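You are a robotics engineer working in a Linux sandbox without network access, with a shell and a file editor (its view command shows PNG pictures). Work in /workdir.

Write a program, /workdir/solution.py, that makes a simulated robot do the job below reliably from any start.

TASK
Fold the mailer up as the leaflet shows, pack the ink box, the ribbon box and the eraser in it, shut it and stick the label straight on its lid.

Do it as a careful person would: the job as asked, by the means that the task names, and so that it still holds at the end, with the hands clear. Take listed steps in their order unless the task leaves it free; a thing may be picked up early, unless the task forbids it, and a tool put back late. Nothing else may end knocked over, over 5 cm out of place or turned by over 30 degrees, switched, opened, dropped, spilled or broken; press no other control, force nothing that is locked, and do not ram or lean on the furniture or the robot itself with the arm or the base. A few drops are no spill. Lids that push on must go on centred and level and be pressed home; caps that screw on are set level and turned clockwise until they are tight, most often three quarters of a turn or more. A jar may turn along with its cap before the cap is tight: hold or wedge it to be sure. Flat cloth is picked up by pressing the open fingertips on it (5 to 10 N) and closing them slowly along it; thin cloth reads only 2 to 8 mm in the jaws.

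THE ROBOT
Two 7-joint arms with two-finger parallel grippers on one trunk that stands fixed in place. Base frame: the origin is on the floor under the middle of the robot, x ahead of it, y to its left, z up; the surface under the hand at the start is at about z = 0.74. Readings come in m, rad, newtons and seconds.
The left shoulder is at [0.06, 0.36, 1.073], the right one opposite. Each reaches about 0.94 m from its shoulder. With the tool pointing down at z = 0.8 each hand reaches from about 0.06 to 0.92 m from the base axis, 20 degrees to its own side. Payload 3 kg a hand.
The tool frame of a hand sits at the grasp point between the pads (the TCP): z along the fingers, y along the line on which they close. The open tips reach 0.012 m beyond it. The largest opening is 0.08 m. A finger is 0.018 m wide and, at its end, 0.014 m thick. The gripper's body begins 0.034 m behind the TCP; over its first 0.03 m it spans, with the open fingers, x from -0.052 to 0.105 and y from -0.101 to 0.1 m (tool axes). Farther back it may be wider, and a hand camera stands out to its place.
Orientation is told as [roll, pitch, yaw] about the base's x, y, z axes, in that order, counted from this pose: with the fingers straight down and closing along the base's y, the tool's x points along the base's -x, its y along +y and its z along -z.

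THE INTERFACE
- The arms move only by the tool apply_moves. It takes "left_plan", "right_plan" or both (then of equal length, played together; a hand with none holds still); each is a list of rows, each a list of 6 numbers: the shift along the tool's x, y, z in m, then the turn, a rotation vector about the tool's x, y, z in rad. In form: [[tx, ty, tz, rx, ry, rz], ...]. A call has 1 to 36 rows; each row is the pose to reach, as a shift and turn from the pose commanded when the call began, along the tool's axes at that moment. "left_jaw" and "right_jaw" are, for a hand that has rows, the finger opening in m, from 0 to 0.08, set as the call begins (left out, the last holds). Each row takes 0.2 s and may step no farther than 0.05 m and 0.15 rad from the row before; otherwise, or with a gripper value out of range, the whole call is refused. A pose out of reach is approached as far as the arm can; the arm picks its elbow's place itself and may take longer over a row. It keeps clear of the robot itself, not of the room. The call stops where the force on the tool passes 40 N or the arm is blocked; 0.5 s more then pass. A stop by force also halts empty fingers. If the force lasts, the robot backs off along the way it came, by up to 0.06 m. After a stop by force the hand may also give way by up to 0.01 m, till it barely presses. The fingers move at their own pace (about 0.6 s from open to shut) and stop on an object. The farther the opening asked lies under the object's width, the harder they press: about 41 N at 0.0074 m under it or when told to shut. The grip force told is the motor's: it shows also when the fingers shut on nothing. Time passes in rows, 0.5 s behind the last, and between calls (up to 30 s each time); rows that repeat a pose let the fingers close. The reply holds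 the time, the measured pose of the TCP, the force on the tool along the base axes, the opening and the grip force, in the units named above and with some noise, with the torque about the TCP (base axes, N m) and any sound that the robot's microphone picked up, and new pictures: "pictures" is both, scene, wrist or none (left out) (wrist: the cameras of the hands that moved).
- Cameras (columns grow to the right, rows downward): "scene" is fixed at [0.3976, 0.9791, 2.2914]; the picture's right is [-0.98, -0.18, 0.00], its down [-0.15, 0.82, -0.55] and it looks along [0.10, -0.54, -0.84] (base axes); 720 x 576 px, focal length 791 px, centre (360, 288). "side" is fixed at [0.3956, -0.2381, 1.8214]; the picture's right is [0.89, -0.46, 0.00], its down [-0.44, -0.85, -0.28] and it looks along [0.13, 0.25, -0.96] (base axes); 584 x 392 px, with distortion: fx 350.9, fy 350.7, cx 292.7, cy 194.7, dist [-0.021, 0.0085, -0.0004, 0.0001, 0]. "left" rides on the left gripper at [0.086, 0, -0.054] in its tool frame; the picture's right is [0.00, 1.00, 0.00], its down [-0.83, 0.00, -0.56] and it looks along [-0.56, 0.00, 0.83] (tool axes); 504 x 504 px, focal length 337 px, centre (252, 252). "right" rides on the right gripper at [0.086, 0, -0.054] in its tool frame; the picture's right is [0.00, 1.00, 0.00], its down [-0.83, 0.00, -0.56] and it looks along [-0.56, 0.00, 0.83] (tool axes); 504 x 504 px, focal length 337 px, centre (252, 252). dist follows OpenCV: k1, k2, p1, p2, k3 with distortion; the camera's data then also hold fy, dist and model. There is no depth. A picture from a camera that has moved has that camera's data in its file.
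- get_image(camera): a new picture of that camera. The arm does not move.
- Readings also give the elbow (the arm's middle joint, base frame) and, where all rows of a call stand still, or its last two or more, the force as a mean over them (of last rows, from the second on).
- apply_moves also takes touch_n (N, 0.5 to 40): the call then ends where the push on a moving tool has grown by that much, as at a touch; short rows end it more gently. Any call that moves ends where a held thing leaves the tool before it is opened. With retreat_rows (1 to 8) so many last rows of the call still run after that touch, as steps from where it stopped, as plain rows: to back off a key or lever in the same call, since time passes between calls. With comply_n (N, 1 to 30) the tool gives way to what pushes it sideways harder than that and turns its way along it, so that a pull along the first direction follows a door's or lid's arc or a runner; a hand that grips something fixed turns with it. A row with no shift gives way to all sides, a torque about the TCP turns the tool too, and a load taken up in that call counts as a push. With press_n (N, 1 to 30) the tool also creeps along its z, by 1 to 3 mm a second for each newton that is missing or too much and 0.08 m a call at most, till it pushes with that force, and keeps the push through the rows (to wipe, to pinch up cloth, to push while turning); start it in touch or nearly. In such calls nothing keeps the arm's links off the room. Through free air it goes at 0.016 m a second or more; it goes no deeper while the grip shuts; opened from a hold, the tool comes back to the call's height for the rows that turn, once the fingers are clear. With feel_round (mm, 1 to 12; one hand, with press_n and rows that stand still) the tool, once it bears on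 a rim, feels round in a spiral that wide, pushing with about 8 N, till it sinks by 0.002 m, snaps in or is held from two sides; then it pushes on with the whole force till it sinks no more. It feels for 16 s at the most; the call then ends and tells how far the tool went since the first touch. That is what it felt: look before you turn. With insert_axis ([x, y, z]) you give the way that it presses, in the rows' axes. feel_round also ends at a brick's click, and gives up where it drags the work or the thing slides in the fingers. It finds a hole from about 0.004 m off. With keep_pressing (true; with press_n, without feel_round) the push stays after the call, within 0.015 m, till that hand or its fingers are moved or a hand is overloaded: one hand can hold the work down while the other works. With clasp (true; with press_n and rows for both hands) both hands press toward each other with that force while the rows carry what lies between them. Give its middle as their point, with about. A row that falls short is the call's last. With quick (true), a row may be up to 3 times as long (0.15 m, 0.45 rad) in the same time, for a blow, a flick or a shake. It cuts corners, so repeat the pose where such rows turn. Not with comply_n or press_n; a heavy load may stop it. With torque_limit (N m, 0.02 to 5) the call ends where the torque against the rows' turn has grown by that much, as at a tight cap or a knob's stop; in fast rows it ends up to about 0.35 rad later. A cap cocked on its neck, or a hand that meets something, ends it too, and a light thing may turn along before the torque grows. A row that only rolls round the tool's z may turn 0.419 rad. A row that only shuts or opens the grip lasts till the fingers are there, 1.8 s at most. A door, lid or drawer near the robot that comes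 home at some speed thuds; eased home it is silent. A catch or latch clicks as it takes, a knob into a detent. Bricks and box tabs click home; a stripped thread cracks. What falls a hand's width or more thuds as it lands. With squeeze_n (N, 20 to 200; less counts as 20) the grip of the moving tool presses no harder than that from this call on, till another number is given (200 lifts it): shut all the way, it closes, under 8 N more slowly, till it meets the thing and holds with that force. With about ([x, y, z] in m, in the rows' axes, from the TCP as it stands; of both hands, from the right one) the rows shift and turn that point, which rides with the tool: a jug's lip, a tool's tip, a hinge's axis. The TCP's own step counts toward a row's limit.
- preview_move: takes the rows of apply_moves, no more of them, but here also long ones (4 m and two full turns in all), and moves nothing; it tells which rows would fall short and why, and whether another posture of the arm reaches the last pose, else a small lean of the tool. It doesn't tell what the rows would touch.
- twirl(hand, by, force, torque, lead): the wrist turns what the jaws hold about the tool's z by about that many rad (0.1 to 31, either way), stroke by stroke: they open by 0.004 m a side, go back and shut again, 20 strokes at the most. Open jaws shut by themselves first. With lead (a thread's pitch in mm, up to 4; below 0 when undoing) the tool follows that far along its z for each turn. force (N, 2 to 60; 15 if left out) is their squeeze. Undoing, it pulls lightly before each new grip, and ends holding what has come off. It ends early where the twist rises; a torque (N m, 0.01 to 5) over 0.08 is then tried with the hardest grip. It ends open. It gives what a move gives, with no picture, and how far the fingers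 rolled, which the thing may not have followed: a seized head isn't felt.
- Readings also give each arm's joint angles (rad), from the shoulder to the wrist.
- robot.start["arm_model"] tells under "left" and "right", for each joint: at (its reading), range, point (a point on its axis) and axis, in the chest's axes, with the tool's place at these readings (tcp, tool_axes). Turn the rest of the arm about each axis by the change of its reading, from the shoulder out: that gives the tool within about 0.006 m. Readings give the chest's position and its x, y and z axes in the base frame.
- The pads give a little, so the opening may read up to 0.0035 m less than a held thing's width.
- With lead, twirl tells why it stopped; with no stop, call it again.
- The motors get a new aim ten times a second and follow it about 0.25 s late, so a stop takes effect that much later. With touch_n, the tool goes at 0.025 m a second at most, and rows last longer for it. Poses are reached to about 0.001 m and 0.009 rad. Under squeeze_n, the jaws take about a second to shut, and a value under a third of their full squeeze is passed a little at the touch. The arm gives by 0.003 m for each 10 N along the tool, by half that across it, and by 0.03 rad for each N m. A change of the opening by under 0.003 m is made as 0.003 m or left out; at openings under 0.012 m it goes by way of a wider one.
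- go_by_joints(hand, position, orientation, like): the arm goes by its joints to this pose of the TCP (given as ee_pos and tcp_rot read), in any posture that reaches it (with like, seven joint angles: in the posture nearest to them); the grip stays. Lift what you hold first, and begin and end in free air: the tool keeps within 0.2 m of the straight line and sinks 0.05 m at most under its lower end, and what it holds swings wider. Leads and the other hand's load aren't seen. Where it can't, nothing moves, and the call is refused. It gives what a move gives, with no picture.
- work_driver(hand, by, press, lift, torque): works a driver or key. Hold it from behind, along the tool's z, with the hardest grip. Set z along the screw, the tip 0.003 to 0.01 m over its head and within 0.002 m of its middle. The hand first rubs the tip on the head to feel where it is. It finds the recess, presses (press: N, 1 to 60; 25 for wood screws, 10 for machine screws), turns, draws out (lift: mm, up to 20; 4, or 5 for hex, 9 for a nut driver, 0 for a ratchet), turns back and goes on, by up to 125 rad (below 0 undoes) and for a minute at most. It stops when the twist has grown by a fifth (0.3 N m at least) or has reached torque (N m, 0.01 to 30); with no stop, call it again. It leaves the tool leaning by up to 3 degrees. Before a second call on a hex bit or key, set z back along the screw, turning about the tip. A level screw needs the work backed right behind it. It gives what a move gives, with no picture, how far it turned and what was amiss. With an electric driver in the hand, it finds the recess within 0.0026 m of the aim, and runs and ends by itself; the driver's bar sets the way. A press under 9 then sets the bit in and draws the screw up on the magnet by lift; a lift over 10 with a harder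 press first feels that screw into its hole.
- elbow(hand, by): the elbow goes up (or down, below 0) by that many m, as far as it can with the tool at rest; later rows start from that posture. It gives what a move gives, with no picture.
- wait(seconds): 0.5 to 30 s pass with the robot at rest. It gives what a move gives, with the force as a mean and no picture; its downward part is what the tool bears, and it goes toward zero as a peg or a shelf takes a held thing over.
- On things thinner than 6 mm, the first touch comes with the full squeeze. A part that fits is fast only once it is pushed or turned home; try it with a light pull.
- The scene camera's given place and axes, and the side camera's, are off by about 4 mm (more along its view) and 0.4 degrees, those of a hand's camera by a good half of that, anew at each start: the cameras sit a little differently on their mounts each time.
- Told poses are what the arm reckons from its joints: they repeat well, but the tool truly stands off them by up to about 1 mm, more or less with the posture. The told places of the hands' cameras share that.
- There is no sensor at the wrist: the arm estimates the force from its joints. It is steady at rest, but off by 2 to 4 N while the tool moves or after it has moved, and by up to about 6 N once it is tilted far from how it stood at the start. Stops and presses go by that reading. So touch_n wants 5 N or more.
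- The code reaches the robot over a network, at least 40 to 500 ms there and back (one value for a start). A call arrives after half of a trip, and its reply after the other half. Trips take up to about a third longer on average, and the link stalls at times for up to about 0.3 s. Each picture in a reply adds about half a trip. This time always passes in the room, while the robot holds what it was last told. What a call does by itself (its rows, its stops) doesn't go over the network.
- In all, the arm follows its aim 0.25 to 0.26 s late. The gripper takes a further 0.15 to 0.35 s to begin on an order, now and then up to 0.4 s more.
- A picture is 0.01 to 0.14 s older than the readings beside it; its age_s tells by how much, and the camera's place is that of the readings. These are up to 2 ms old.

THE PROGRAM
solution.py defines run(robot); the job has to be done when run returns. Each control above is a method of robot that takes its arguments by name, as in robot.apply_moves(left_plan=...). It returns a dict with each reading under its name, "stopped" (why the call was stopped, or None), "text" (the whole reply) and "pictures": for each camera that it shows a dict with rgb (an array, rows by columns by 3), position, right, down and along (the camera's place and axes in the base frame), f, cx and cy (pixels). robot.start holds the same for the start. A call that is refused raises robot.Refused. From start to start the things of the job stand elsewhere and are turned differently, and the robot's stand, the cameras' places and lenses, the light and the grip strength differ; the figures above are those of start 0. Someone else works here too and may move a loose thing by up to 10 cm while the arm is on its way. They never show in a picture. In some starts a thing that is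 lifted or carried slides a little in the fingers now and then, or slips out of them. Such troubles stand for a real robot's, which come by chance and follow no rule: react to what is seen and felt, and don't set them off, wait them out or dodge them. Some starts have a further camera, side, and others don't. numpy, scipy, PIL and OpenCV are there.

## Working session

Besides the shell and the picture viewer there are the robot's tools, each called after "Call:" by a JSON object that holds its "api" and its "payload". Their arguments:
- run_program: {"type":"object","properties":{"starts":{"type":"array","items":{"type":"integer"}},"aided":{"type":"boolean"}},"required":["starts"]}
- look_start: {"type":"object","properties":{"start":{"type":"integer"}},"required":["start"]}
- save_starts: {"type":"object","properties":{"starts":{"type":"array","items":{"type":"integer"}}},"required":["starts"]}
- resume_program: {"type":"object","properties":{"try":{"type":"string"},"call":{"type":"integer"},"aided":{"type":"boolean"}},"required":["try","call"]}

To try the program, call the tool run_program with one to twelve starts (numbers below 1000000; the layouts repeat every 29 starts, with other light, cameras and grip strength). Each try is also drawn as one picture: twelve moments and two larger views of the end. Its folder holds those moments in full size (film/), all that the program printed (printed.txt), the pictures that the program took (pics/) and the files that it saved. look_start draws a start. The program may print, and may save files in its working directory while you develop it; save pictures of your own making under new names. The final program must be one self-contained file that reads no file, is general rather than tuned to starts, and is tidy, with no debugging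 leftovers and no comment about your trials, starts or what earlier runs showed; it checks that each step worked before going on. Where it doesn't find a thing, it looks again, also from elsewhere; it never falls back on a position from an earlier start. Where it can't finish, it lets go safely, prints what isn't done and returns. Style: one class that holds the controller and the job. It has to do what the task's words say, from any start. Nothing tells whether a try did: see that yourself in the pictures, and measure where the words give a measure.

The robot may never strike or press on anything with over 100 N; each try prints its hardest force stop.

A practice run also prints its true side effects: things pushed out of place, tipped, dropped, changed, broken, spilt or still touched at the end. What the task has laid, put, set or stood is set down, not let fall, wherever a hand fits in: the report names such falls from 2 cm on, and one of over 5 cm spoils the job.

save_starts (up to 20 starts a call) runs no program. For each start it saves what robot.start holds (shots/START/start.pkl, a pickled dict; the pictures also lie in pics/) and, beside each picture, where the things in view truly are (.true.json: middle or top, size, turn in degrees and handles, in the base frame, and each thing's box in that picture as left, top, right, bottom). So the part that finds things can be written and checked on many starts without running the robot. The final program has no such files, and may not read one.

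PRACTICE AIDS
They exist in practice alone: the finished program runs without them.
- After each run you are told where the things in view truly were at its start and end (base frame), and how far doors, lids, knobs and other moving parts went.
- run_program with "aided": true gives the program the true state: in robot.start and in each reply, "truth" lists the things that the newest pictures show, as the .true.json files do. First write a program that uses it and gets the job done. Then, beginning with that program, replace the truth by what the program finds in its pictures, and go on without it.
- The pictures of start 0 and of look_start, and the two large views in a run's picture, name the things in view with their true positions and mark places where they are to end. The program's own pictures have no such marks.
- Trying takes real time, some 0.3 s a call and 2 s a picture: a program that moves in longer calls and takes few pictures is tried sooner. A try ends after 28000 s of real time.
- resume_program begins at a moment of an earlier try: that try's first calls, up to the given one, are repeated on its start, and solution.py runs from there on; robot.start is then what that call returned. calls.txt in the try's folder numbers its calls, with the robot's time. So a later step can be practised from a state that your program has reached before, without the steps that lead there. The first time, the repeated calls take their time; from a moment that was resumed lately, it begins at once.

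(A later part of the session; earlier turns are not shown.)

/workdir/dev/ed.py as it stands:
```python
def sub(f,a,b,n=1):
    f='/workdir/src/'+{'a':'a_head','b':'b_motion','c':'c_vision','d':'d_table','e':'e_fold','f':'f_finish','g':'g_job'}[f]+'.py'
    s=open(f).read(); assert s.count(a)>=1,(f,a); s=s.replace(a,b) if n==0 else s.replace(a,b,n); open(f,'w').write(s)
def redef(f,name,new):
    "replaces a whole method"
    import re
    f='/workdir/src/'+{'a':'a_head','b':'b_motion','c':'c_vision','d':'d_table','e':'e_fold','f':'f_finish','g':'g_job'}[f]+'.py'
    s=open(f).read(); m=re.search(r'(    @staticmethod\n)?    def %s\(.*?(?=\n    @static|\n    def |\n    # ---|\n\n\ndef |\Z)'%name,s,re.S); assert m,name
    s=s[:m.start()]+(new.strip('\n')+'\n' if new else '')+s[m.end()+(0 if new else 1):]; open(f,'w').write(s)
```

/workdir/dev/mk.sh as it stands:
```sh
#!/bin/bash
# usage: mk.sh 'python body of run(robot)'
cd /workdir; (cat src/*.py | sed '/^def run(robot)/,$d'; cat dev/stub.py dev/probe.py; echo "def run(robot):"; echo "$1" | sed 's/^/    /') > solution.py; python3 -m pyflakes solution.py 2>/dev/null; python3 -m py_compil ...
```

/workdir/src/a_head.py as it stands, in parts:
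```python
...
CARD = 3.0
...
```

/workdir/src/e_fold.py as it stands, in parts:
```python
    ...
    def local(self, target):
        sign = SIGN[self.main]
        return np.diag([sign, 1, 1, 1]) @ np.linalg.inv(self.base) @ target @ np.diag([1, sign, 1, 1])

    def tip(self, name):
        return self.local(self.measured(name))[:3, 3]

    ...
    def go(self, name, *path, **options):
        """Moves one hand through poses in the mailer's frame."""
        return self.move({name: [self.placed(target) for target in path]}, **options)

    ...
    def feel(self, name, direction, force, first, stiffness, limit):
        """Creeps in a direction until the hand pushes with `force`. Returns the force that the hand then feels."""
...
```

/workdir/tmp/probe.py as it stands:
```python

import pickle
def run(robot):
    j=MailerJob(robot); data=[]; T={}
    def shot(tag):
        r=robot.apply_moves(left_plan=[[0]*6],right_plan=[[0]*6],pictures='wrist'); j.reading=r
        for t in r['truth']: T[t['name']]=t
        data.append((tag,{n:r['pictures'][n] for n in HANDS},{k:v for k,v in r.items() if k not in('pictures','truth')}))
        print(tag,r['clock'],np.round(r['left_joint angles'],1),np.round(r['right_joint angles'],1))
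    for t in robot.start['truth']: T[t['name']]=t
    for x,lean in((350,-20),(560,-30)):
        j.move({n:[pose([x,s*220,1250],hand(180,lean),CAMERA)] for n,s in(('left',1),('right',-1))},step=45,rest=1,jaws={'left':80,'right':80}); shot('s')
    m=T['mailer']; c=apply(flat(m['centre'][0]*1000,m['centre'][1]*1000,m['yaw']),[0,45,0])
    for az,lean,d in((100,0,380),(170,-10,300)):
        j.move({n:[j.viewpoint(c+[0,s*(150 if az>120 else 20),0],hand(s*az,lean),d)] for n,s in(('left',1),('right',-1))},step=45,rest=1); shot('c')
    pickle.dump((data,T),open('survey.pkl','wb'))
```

```bash
cd /workdir; cat dev/steps.py | sed -n 100,217p
```

```text
    P=lambda u,z,g=4,y=y: at([153.7+u,y,z],R,[0,g/2+14,0])
    mv([P(64,80),P(64,30)],**{h+'_jaw':.004})
    p,Rr=c.cmd[o]; c.move(**{o:(p-[0,0,.006],Rr)},step=.002,hold=2); ang(c,'holder',o)
    mv([P(63,zz) for zz in(18,11,7,5,3.8,3,*np.arange(2.6,-1.7,-.3))],hold=2); z=c.tip(h)[2]
    z+=.5; mv([P(63,z),P(63,z),P(59.3,z)],hold=3,step=.002); c.feel(h,[-s,0,0],8,k=3,first=3)
    u=s*c.tip(h)[0]-16-153.7; r=s*cmdtip(c,h)[0]-16-153.7; ang(c,f'bite z{z:.1f} u{u:.1f} r{r:.1f}',h)
    for A in(range(3,25,3),range(27,40,3),range(42,52,3)):
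        mv([P(r*cs(a)[0],z+r*cs(a)[1]) for a in A],hold=0); ang(c,A[-1],h)
    mv([P((r+(51-a)/4)*cs(a)[0],z+(r+(51-a)/4)*cs(a)[1]) for a in range(48,11,-4)]+[P(66,10),P(62,3)]); ang(c,'off',h)
    for A in(range(10,41,5),range(45,71,5)):
        mv([P(54*cs(a)[0],max(3,z+54*cs(a)[1]-9)) for a in A],step=.006); ang(c,A[-1],h)
    cor=lambda a,rho=38: P(-1.5+rho*cs(a)[0]+3*cs(a)[1],5+rho*cs(a)[1]-3*cs(a)[0],y=np.interp(a,[80,130],[y,0]))
    for A in(range(76,101,6),range(106,140,6),range(142,173,6)):
        mv([cor(a,np.interp(a,[70,120],[42,48])) for a in A]); ang(c,A[-1],h)
def side_b(c,s,y=-15,ln=-12):
    h='right' if s>0 else 'left'; M=lambda L:[mir(s,p) for p in L]
    mv=lambda L,**k: c.m(**{h:M(L)},**k)
    G=lambda r: Ry(r)@H(-90,ln)
    mv([([x,0,z],H(-90)) for x,z in((135,32),(158,52),(180,62),(182,80))]+[([160,y,80],G(0))])
    mv([([160,y,zz],G(0)) for zz in(79,78,60,35,25,22)],**{h+'_jaw':.04})
    mv([([157,y,22],G(0))],**{h+'_jaw':0},hold=4)
    def P(a):
        r=np.interp(a,[10,70],[0,14]); return ([93.3+63.8*cs(a)[0]-20.5*cs(r)[1],y,1.5+63.8*cs(a)[1]+20.5*cs(r)[0]],G(-r))
    mv([P(a) for a in range(4,77,4)]); ang(c,76,h)
    O=lambda x,z,r,g=80: at([x,y,z],G(r),[0,-g/2,0])
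    mv([O(113,83,-14,20)],**{h+'_jaw':.02},hold=3)
    mv([O(140,84,0,50),O(160,70,20),O(160,40,35),O(150,23,35)],**{h+'_jaw':.08},step=.012); ang(c,'seat',h)
    Q=lambda a,g=80: O(93.3+49*cs(a)[0],1.5+49*cs(a)[1],35,g)
    mv([Q(a) for a in range(28,90,4)]); ang(c,88,h)
    mv([Q(88,g) for g in(68,56,50)],**{h+'_jaw':.05},hold=3)
    G=lambda r: Ry(r)@H(-90,-6)
    mv([O(95,44,30,46),O(95,30,26,46),O(94,21,24,46)],**{h+'_jaw':.046},step=.005,hold=3); ang(c,'seat',h)
def side_c(c,s,y=-15):
    h='right' if s>0 else 'left'; o='left' if s>0 else 'right'; M=lambda L:[mir(s,p) for p in L]
    mv=lambda L,**k: c.m(**{h:M(L)},**k); mo=lambda L,**k: c.m(**{o:M(L)},**k)
    K=lambda x,z,r: at([x,y,z],Ry(r)@H(-90,-6),[0,0,-47])
    R=H(180,8); p=c.tip(o)*[s,1,1]
    mo([(p+[0,1.5,0],Rx(-3)@R)],hold=1)
    mv([K(92,66,24),K(91,62,23),K(88,61.5,22)],step=.0015,turn=.03,hold=2); ang(c,'drag',h)
    mo([(p+[0,1.5,0],Rx(-3)@R)],**{o+'_jaw':.02},hold=2); c.sync(o); ang(c,'open',h)
    mv([K(85,61.5,21)],step=.0015,turn=.03,hold=2); ang(c,'drag',h)
    mo([(p,R)],**{o+'_jaw':.045},hold=1); mo([([-66,-55,75],R),([-120,-55,90],R)]); ang(c,'free',h)
    R=H(90,35)
    mo([([-230,0,130],H(170,8)),([-230,140,130],H(120,15)),([-85,160,85],R),([-85,115,46],R)],**{o+'_jaw':.08},hold=0)
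    mo([([-85,70,46],R)],step=.006,hold=2); ang(c,'B',o); print(cmdtip(c,o))
    mo([([-85,66,46],R)],step=.003,hold=2); ang(c,'B',o)
def side_d(c,s,y=-15):
    h='right' if s>0 else 'left'; M=lambda L:[mir(s,p) for p in L]
    mv=lambda L,**k: c.m(**{h:M(L)},**k)
    K=lambda x,z,r: at([x,y,z],Ry(r)@H(-90,-6),[0,0,-47])
    mv([K(79,60,10),K(72,57,0),K(67,54,0),K(68,54,0)],step=.0015,turn=.04,hold=2); ang(c,f'flip',h)
    for x,z,r,g in((69,61,0,24),(71,64,0,16),(72,66,0,12),(72,66,0,8),(72,62,0,8),(72,58,0,8),(72,54,0,8),(72,51,0,8)):
        mv([K(x,z,r)],step=.0015,turn=.04,hold=3,**{h+'_jaw':g/1000}); ang(c,f'{z} {r} {g} %.1f'%(c.last[h+'_opening']*1e3),h)
    print([l for l in c.last['text'].split('\n') if not re.match(r'(clock|left|right|chest)[_: ]',l)])
    mv([K(72,70,0)],**{h+'_jaw':0.03},hold=4); ang(c,'open',h)
def side_e(c,s):
    h='right' if s>0 else 'left'; o='left' if s>0 else 'right'; M=lambda L:[mir(s,p) for p in L]
    mv=lambda L,**k: c.m(**{h:M(L)},**k); mo=lambda L,**k: c.m(**{o:M(L)},**k)
    R=H(90,35)
    c.Mo=c.Mo+c.MR@[(c.tip(h)[0]-90*s)/1000,0,0]
    mo([([-85,115,46],R),([-85,160,85],R),([-220,140,190],H(130,15)),([-200,-15,190],H(180,0)),([-60,-15,190],H(180,0))],**{o+'_jaw':0}); ang(c,'front of lid',o)
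    L=lambda a,r=125: ([-60,53+r*cs(a)[1]-16*cs(a)[0],58+r*cs(a)[0]],H(180,0))
    mo([L(a) for a in range(-10,41,10)]); ang(c,40,o)
    mo([L(a) for a in range(50,81,10)]); ang(c,80,o)
    mo([L(a) for a in range(70,-1,-20)]+[([-220,0,190],H(180))]); ang(c,'rel',o)
    mv([([90,-18,16],H(-90,-6))],**{h+'_jaw':.03},hold=4)
    mv([([90,-18,40],H(-90,-6))],hold=1); c.sync(h); ang(c,'open',h)
    mv([([90,-18,80],H(-90,-6)),([66,-51.5,80],H(0,8)),([66,-51.5,45],H(0,8)),([66,-51.5,24],H(0,8))],**{h+'_jaw':.04}); ang(c,'down',h)
    mv([([66,-51.5,24],H(0,8))],**{h+'_jaw':0},hold=5); ang(c,'pinch',h)
    mo([([-220,-20,130],H(-90))])
def side_f(c,s,y=-15):
    h='right' if s>0 else 'left'; M=lambda L:[mir(s,p) for p in L]
    mv=lambda L,**k: c.m(**{h:M(L)},**k)
    K=lambda x,z,r: at([x,y,z],Ry(r)@H(-90,-6),[0,0,-47])
    for x,z,r,g in((92,67,22,40),(91,66,15,30),(90,66,8,20),(90,66,2,12),(90,66,0,8),(90,62,0,8),(90,58,0,8),(90,54,0,8),(90,51,0,8)):
        mv([K(x,z,r)],step=.0015,turn=.04,hold=3,**{h+'_jaw':g/1000}); ang(c,f'{z} {r} {g} %.1f'%(c.last[h+'_opening']*1e3),h)
        if 'click' in c.last['text']: break
    mv([K(90,70,0)],**{h+'_jaw':0.03},hold=4); ang(c,'open',h)
def LF(b,x,n,sl,R,off):
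    "pose in the frame of the lid leaning back by b; n toward the inside, sl along the lid"
    T=Rx(-b); return at(np.array([0,53.3,58.3])+T@[x,-n,sl],T@R,off)
def tuck(c,s,x=15,gend=.015):
    h='right' if s>0 else 'left'; M=lambda L:[mir(s,p) for p in L]
    mv=lambda L,**k: c.m(**{h:M(L)},**k); R=H(0); g=40
    bk=[0,g/2+14,0]
    mv([([170,-40,200],R),([170,110,200],R),LF(0,x+60,-15,138,R,bk),LF(0,x,-15,138,R,bk)],**{h+'_jaw':g/1000}); ang(c,'behind',h)
    mv([LF(0,x,40*cs(t)[1]-1.5*cs(t)[0],99.7+38*cs(t)[0]+1.5*cs(t)[1],R,bk) for t in range(0,91,10)],step=.01); ang(c,'90',h)
    mv([LF(0,x,26,90,R,[0,g/2,0])],step=.005); ang(c,'110',h)
    mv([LF(0,x,12.5,88,R,[0,0,0])]*3+[LF(0,x,12.5,76,R,[0,0,0])],**{h+'_jaw':.028},step=.005); ang(c,'down',h)
    mv([LF(0,x,gend*500-1.5,74,R,[0,0,0])],**{h+'_jaw':gend},hold=4); ang(c,'flat %.1f'%(c.last[h+'_opening']*1e3),h)
    mv([LF(0,x,gend*500-1.5,74,R,[0,0,0])]*3+[LF(0,x,10,120,R,[0,0,0]),LF(0,x,10,160,R,[0,0,0])],**{h+'_jaw':.04}); ang(c,'rel',h)
def wing(c,s,sl=52,back=65):
    h='right' if s>0 else 'left'; M=lambda L:[mir(s,p) for p in L]
    mv=lambda L,**k: c.m(**{h:M(L)},**k); R=H(25,60); g=44
    bk=[-9,g/2+14,0]
    mv([([200,80,220],H(0,30)),LF(0,160,-back,sl,R,bk),LF(0,108,-back,sl,R,bk)],**{h+'_jaw':g/1000}); ang(c,'behind',h)
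    mv([LF(0,108,-3,sl,R,bk)],step=.015); ang(c,'stop',h)
    mv([LF(0,82+np.interp(w,[0,60],[28,37])*cs(w)[0]+1.5*cs(w)[1],np.interp(w,[0,60],[28,37])*cs(w)[1]-1.5*cs(w)[0],sl,R,bk) for w in range(10,81,10)],step=.01); ang(c,'80',h)
    mv([LF(0,74,23,sl,R,[-9,g/2,0])],step=.005); ang(c,'110',h)
    mv([LF(0,66,11,sl,H(12,60),[-9,0,0])]*3+[LF(0,58,11,sl,H(0,60),[-9,0,0])],**{h+'_jaw':.026},step=.005); ang(c,'in',h)
    mv([LF(0,58,1,sl,H(0,60),[-9,0,0])],**{h+'_jaw':0},hold=4); ang(c,'flat %.1f'%(c.last[h+'_opening']*1e3),h)
def unwing(c,s,b=0,sl=52):
    h='right' if s>0 else 'left'; M=lambda L:[mir(s,p) for p in L]
    mv=lambda L,**k: c.m(**{h:M(L)},**k); R=H(0,60)
    mv([LF(b,58,1,sl,R,[-9,0,0])]*4+[LF(b,70,1,sl,R,[-9,0,0]),LF(b,130,1,sl+30,R,[-9,0,0])],**{h+'_jaw':.03},step=.015); ang(c,'rel',h)
def Vpose(b,t,lam,x=30):
    "palm on the lid's corner, rear tip on the lid, front finger on the tuck"
    Cn=np.array([x,53.3-101.2*cs(b)[1]+1.5*cs(b)[0],58.3+101.2*cs(b)[0]+1.5*cs(b)[1]])
    a=44*np.tan((b-lam)*D); k=180-t-(b-lam); o=min(51*cs(k)[1],44*np.tan(k*D))+3
    R=H(0,0,-lam)
    return at(Cn,R,[0,(a-o)/2,-44]),a+o
def look(target,cam):
    "camera at cam looking at target (world), picture's right horizontal"
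    a=np.array(target)-cam; a/=np.linalg.norm(a); r=np.cross(a,[0,0,1.]); r/=np.linalg.norm(r); d=np.cross(a,r)
    Mw=np.c_[r,d,a]; Mt=np.array([[0,1,0],[-.83,0,-.56],[-.56,0,.83]]).T; Mt/=np.linalg.norm(Mt,axis=0)
    R=Mw@Mt.T; return (np.array(cam)-R@[.086,0,-.054],R)
def lab(c,tag,h='right'):
    t=c.now.get('label'); print(f'[{c.n}]',tag,np.round(c.tip(h)).astype(int),np.round(c.F(h),1),'o%.1f'%(c.last[h+'_opening']*1e3),t and (np.round(c.MR.T@(np.array(t['centre'])-c.Mo)*1000),t['yaw'],t['tilt'],t['size']),short(c.last['stopped']),'q',*np.round(c.last[h+'_joint angles'][3:7],1))
```

```bash
cd /workdir; ls runs/00[1-6]*/pics | head -60; ls shots/16 shots/16/pics; ls runs/087_start16/pics | head -20
```

```text
runs/003_start0/pics:
000_left.json
000_left.png
000_right.json
000_right.png
000_scene.json
000_scene.png
000_side.json
000_side.png
002_left.json
002_left.png
002_scene.json
002_scene.png
003_left.json
003_left.png
004_left.json
004_left.png
005_left.json
005_left.png
007_left.json
007_left.png
009_side.json
009_side.png

runs/004_start1/pics:
000_left.json
000_left.png
000_right.json
000_right.png
000_scene.json
000_scene.png
000_side.json
000_side.png
002_scene.json
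002_scene.png
010_scene.json
010_scene.png
012_scene.json
012_scene.png

runs/005_start1/pics:
000_left.json
000_left.png
000_right.json
000_right.png
000_scene.json
000_scene.png
000_side.json
000_side.png

runs/006_start1/pics:
000_left.json
000_left.png
000_right.json
000_right.png
000_scene.json
000_scene.png
000_side.json
000_side.png
002_left.json
shots/16:
pics
start.pkl

shots/16/pics:
000_left.json
000_left.png
000_left.true.json
000_right.json
000_right.png
000_right.true.json
000_scene.json
000_scene.png
000_scene.true.json
000_side.json
000_side.png
000_side.true.json
274_left.json
274_left.png
274_right.json
274_right.png
312_left.json
312_left.png
312_right.json
312_right.png
349_left.json
349_left.png
349_right.json
349_right.png
```

```bash
cd /workdir; cat dev/mont.py; python3 dev/mont.py 'pics/00[2-7]_left' 3 1300 003_start0; cat shots/16/pics/000_left.true.json | head -c 1500
```

```text
import sys,glob,os
from PIL import Image,ImageDraw
# usage: mont.py pattern cols width [run]
runs=sorted(glob.glob('/workdir/runs/*'),key=lambda p:int(os.path.basename(p).split('_')[0]))
d=runs[-1] if len(sys.argv)<5 else [r for r in runs if int(os.path.basename(r).split('_')[0])==int(sys.argv[4])][0]
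fs=[]
for p in sys.argv[1].split(','): fs+=sorted(glob.glob(d+'/'+p+'.png'))
fs=[f for f in fs if '/000_' not in f]
n=int(sys.argv[2]); w=int(sys.argv[3]); ims=[Image.open(f).convert('RGB') for f in fs]
h=max(int(w*i.height/i.width) for i in ims)
W=Image.new('RGB',(w*n,h*((len(ims)+n-1)//n)))
for k,(f,i) in enumerate(zip(fs,ims)):
    i=i.resize((w,int(w*i.height/i.width)),Image.LANCZOS); ImageDraw.Draw(i).text((3,3),os.path.basename(f),fill=(255,255,0)); W.paste(i,(w*(k%n),h*(k//n)))
W.save('/workdir/tmp/a.png'); print(d,len(fs))
{"time_s": 0.0, "things": [{"name": "mailer", "centre": [0.454, -0.014, 0.741], "size": [0.186, 0.103, 0.003], "yaw": -85.0, "tilt": 0, "foot_top_z": [0.74, 0.743]}, {"name": "ink box", "centre": [0.584, 0.256, 0.749], "size": [0.072, 0.044, 0.018], "yaw": -146.0, "tilt": 0, "foot_top_z": [0.74, 0.758], "box": [229, 37, 304, 130]}, {"name": "mailer inside", "top": [0.458, -0.014, 0.743], "size": [0.142, 0.076], "yaw": -85.0}, {"name": "ribbon box", "centre": [0.611, 0.391, 0.748], "size": [0.076, 0.04, 0.017], "yaw": 67.0, "tilt": 0, "foot_top_z": [0.74, 0.757], "box": [353, 79, 438, 147]}, {"name": "eraser", "centre": [0.57, -0.343, 0.748], "size": [0.066, 0.03, 0.017], "yaw": -16.0, "tilt": 0, "foot_top_z": [0.74, 0.757]}, {"name": "label", "centre": [0.652, -0.262, 0.799], "size": [0.06, 0.08, 0.0], "yaw": -79.0, "tilt": 0, "foot_top_z": [0.799, 0.8]}, {"name": "label feeder", "centre": [0.689, -0.254, 0.775], "size": [0.1, 0.105, 0.071], "yaw": -79.0, "tilt": 0, "foot_top_z": [0.74, 0.811]}, {"name": "mailer right lid wing", "centre": [0.621, -0.103, 0.741], "handles": [[0.633, -0.122, 0.741]], "moves": "turns", "axis": [-1.0, -0.08, 0.0], "pivot": [0.617, -0.083, 0.741], "now": 0.0, "shut_open": [90.0, 0.0]}, {"name": "mailer right back ear",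 "centre": [0.542, -0.12, 0.741], "handles": [[0.539, -0.137, 0.741]], "moves": "turns", "axis": [-1.0, -0.08, 0.0], "pivot": [0.542, -0.097, 0.741], "now": 0.0, "shut_open": [90.0, 0.0]}, {"name": "mailer right inner wall", "centre"Traceback (most recent call last):
  File "/workdir/dev/mont.py", line 5, in <module>
    d=runs[-1] if len(sys.argv)<5 else [r for r in runs if int(os.path.basename(r).split('_')[0])==int(sys.argv[4])][0]
                                                                                                   ~~~^^^^^^^^^^^^^
ValueError: invalid literal for int() with base 10: '003_start0'
```

View /workdir/tmp/a.png

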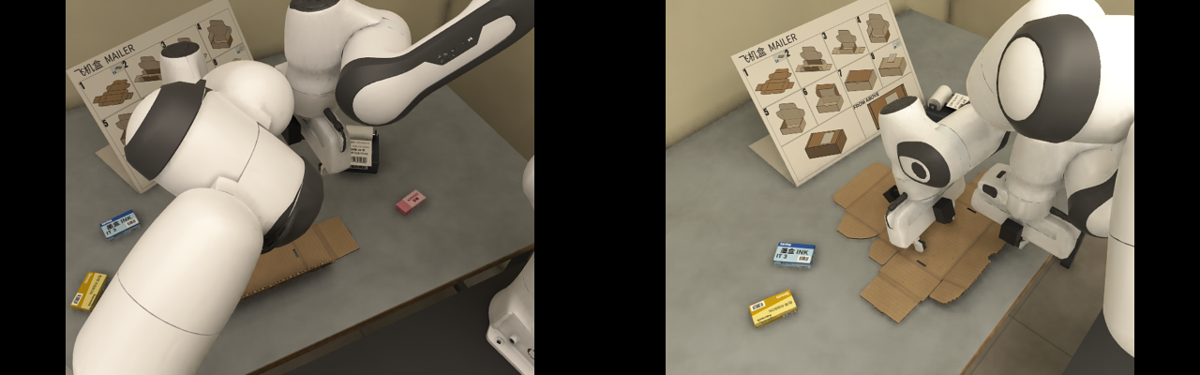

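```bash
cd /workdir; python3 dev/mont.py 'pics/00[2-5]_left' 2 760 3
```

```text
/workdir/runs/003_start0 4
```

View /workdir/tmp/a.png

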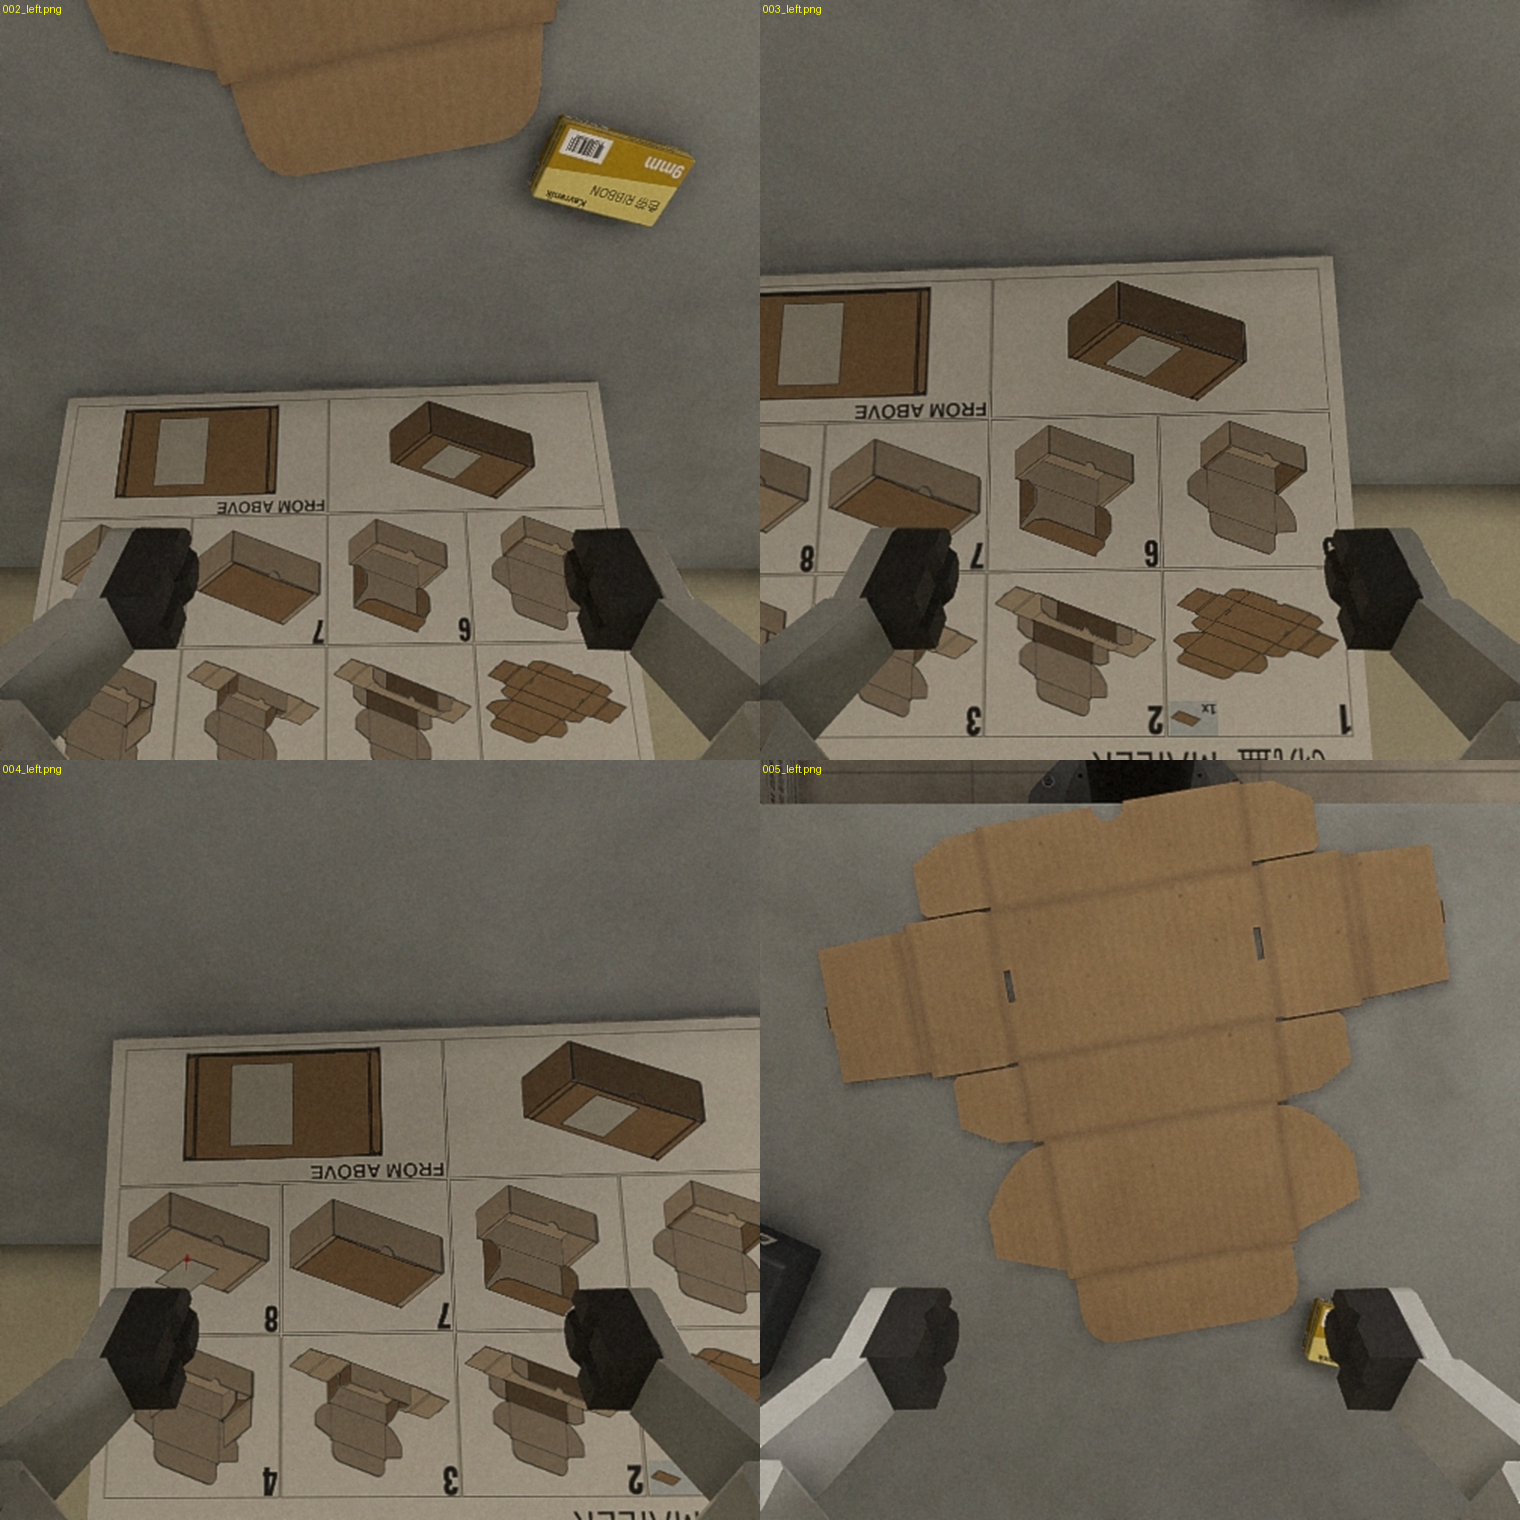

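```bash
cd /workdir/dev
python3 - <<'E'
from ed import *
redef('e','touch_table','')
redef('e','bite','''
    def bite(self, name, at, direction, reach, force):
        """Sets the back of a finger, posed by at(distance from the hinge, height), against the edge of a flat panel.
        Returns the height just over the table and the distance that keeps up the push."""
        self.go(name, *[at(reach - 14, height) for height in (16, 10, 7, 5.5, 4.6, 3.9, 3.2, 2.6, 2, 1.4)], rest=2)
        floor = self.tip(name)[2] - CARD + 0.9
        self.go(name, at(reach - 10, 7), at(reach + 7, 7), at(reach + 7, floor + 2), at(reach + 6, floor + 0.8),
                at(reach + 4, floor + 0.3), step=6, rest=2)
        floor += np.clip(floor + 0.3 - self.tip(name)[2], -0.8, 0.8)
        self.go(name, at(reach + 3, floor), rest=2)
        self.feel(name, direction, force, first=3, stiffness=3, limit=12)
        return floor, reach - (self.local(self.aim[name]) - at(reach, floor))[:3, 3] @ direction
''')
E
./mk.sh 'dev(robot,["fold_side(\"right\")","fold_side(\"left\")"],check=True,resume=("087_start16",303))'
```

```text
(no output)
```

Call:
{"api": "resume_program", "payload": {"try": "087_start16", "call": 303, "aided": true}}

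```text
start 16: the program ran to its end; ended at 692 s after 164 calls; force stops 0; side effects: none; picture: runs/088_start16/film.png
truly, at the start (base frame, m): mailer middle [0.454, -0.014, 0.741], turned -85.0 degrees; ink box middle [0.584, 0.256, 0.749], turned -146.0 degrees; mailer inside top [0.458, -0.014, 0.743], turned -85.0 degrees; ribbon box middle [0.611, 0.391, 0.748], turned 67.0 degrees; eraser middle [0.57, -0.343, 0.748], turned -16.0 degrees; label middle [0.652, -0.262, 0.799], turned -79.0 degrees; label feeder middle [0.689, -0.254, 0.775], turned -79.0 degrees; mailer right lid wing middle [0.621, -0.103, 0.741], turned to 0.0 degrees (shut 90.0, open 0.0); mailer right back ear middle [0.542, -0.12, 0.741], turned to 0.0 degrees (shut 90.0, open 0.0); mailer right inner wall middle [0.469, -0.198, 0.741], turned to -0.0 degrees (shut 90.0, open 0.0); mailer left lid wing middle [0.604, 0.101, 0.741], turned to 0.0 degrees (shut 90.0, open 0.0); mailer right wall top middle [0.467, -0.168, 0.741], turned to -0.0 degrees (shut 90.0, open 0.0); leaflet middle [0.882, -0.057, 0.873], turned -95.0 degrees; mailer left back ear middle [0.523, 0.104, 0.741], turned to 0.0 degrees (shut 90.0, open 0.0); mailer right outer wall middle [0.464, -0.136, 0.741], turned to -0.0 degrees (shut 90.0, open 0.0); mailer left inner wall middle [0.439, 0.17, 0.741], turned to -0.0 degrees (shut 90.0, open 0.0)
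truly, at the end (base frame, m): mailer middle [0.478, 0.079, 0.741], turned -90.0 degrees; ink box middle [0.669, 0.289, 0.749], turned -146.0 degrees; mailer inside top [0.482, 0.079, 0.743], turned -90.0 degrees; ribbon box middle [0.611, 0.391, 0.748], turned 67.0 degrees; eraser middle [0.57, -0.343, 0.748], turned -16.0 degrees; label middle [0.652, -0.262, 0.799], turned -79.0 degrees; mailer left lid wing middle [0.554, 0.182, 0.843], turned to 0.0 degrees (shut 90.0, open 0.0); mailer right lid wing middle [0.554, -0.024, 0.843], turned to -0.4 degrees (shut 90.0, open 0.0); mailer tuck flap middle [0.59, 0.079, 0.908], turned to -1.4 degrees (shut 90.0, open 0.0); mailer left wall top middle [0.478, 0.169, 0.799], turned to 88.8 degrees (shut 90.0, open 0.0); mailer right wall top middle [0.478, -0.011, 0.799], turned to 87.9 degrees (shut 90.0, open 0.0); mailer lid middle [0.554, 0.079, 0.843], turned to -27.5 degrees (shut 90.0, open 0.0); mailer left back ear middle [0.507, 0.169, 0.769], turned to 89.4 degrees (shut 90.0, open 0.0); mailer left outer wall middle [0.478, 0.173, 0.77], turned to 89.5 degrees (shut 90.0, open 0.0); mailer left inner wall middle [0.478, 0.165, 0.771], turned to 90.5 degrees (shut 90.0, open 0.0); mailer right back ear middle [0.507, -0.011, 0.769], turned to 89.4 degrees (shut 90.0, open 0.0)
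truly, parts that move: mailer right lid wing turns from 90 (shut) to 0 (open) degrees: 0 at the start, -0.4 to 0 on the way, -0.4 at the end; mailer right back ear turns from 90 (shut) to 0 (open) degrees: 0 at the start, 0 to 147.5 on the way, 89.4 at the end; mailer right inner wall turns from 90 (shut) to 0 (open) degrees: -0 at the start, -0 to 154.5 on the way, 91.4 at the end; mailer left lid wing turns from 90 (shut) to 0 (open) degrees: 0 at the start, 0 to 0 on the way, 0 at the end; mailer right wall top turns from 90 (shut) to 0 (open) degrees: -0 at the start, -0.5 to 90.3 on the way, 87.9 at the end; mailer left back ear turns from 90 (shut) to 0 (open) degrees: 0 at the start, 0 to 145.6 on the way, 89.4 at the end; mailer right outer wall turns from 90 (shut) to 0 (open) degrees: -0 at the start, -0 to 90.5 on the way, 89.5 at the end; mailer left inner wall turns from 90 (shut) to 0 (open) degrees: -0 at the start, -0 to 154.6 on the way, 90.5 at the end
[381] 569s click True  M(1,-0,1 y0 t0) back=88 front=89 lid=-28 Rbe=89 Rfe=89 Ri=91 Ro=90 Rr=88
[390] 579s inspect 0.81 front=104 back=88 lid=-28 tuck=-1 Ro=90 |  M(1,-1,1 y-0 t0) Lbe=77 lid=-28 Rbe=89 Rfe=89 Ri=91 Ro=90 Rr=88 tuck=-2
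[390] 579s fold_side("right")  M(1,-1,1 y-0 t0) Lbe=77 lid=-28 Rbe=89 Rfe=89 Ri=91 Ro=90 Rr=88 tuck=-2
[458] 679s click True  M(1,2,1 y-0 t0) Lbe=89 Lfe=89 Li=90 Lo=90 Lr=89 Rfe=89 Ri=91 Ro=90 Rr=88
[467] 692s inspect 0.85 front=106 back=91 lid=-29 tuck=-1 Lo=92 |  M(0,-3,1 y-0 t0) Lbe=89 Li=90 Lo=90 Lr=89 lid=-28 Rbe=89 Rr=88 tuck=-1
[467] 692s fold_side("left")  M(0,-3,1 y-0 t0) Lbe=89 Li=90 Lo=90 Lr=89 lid=-28 Rbe=89 Rr=88 tuck=-1
```

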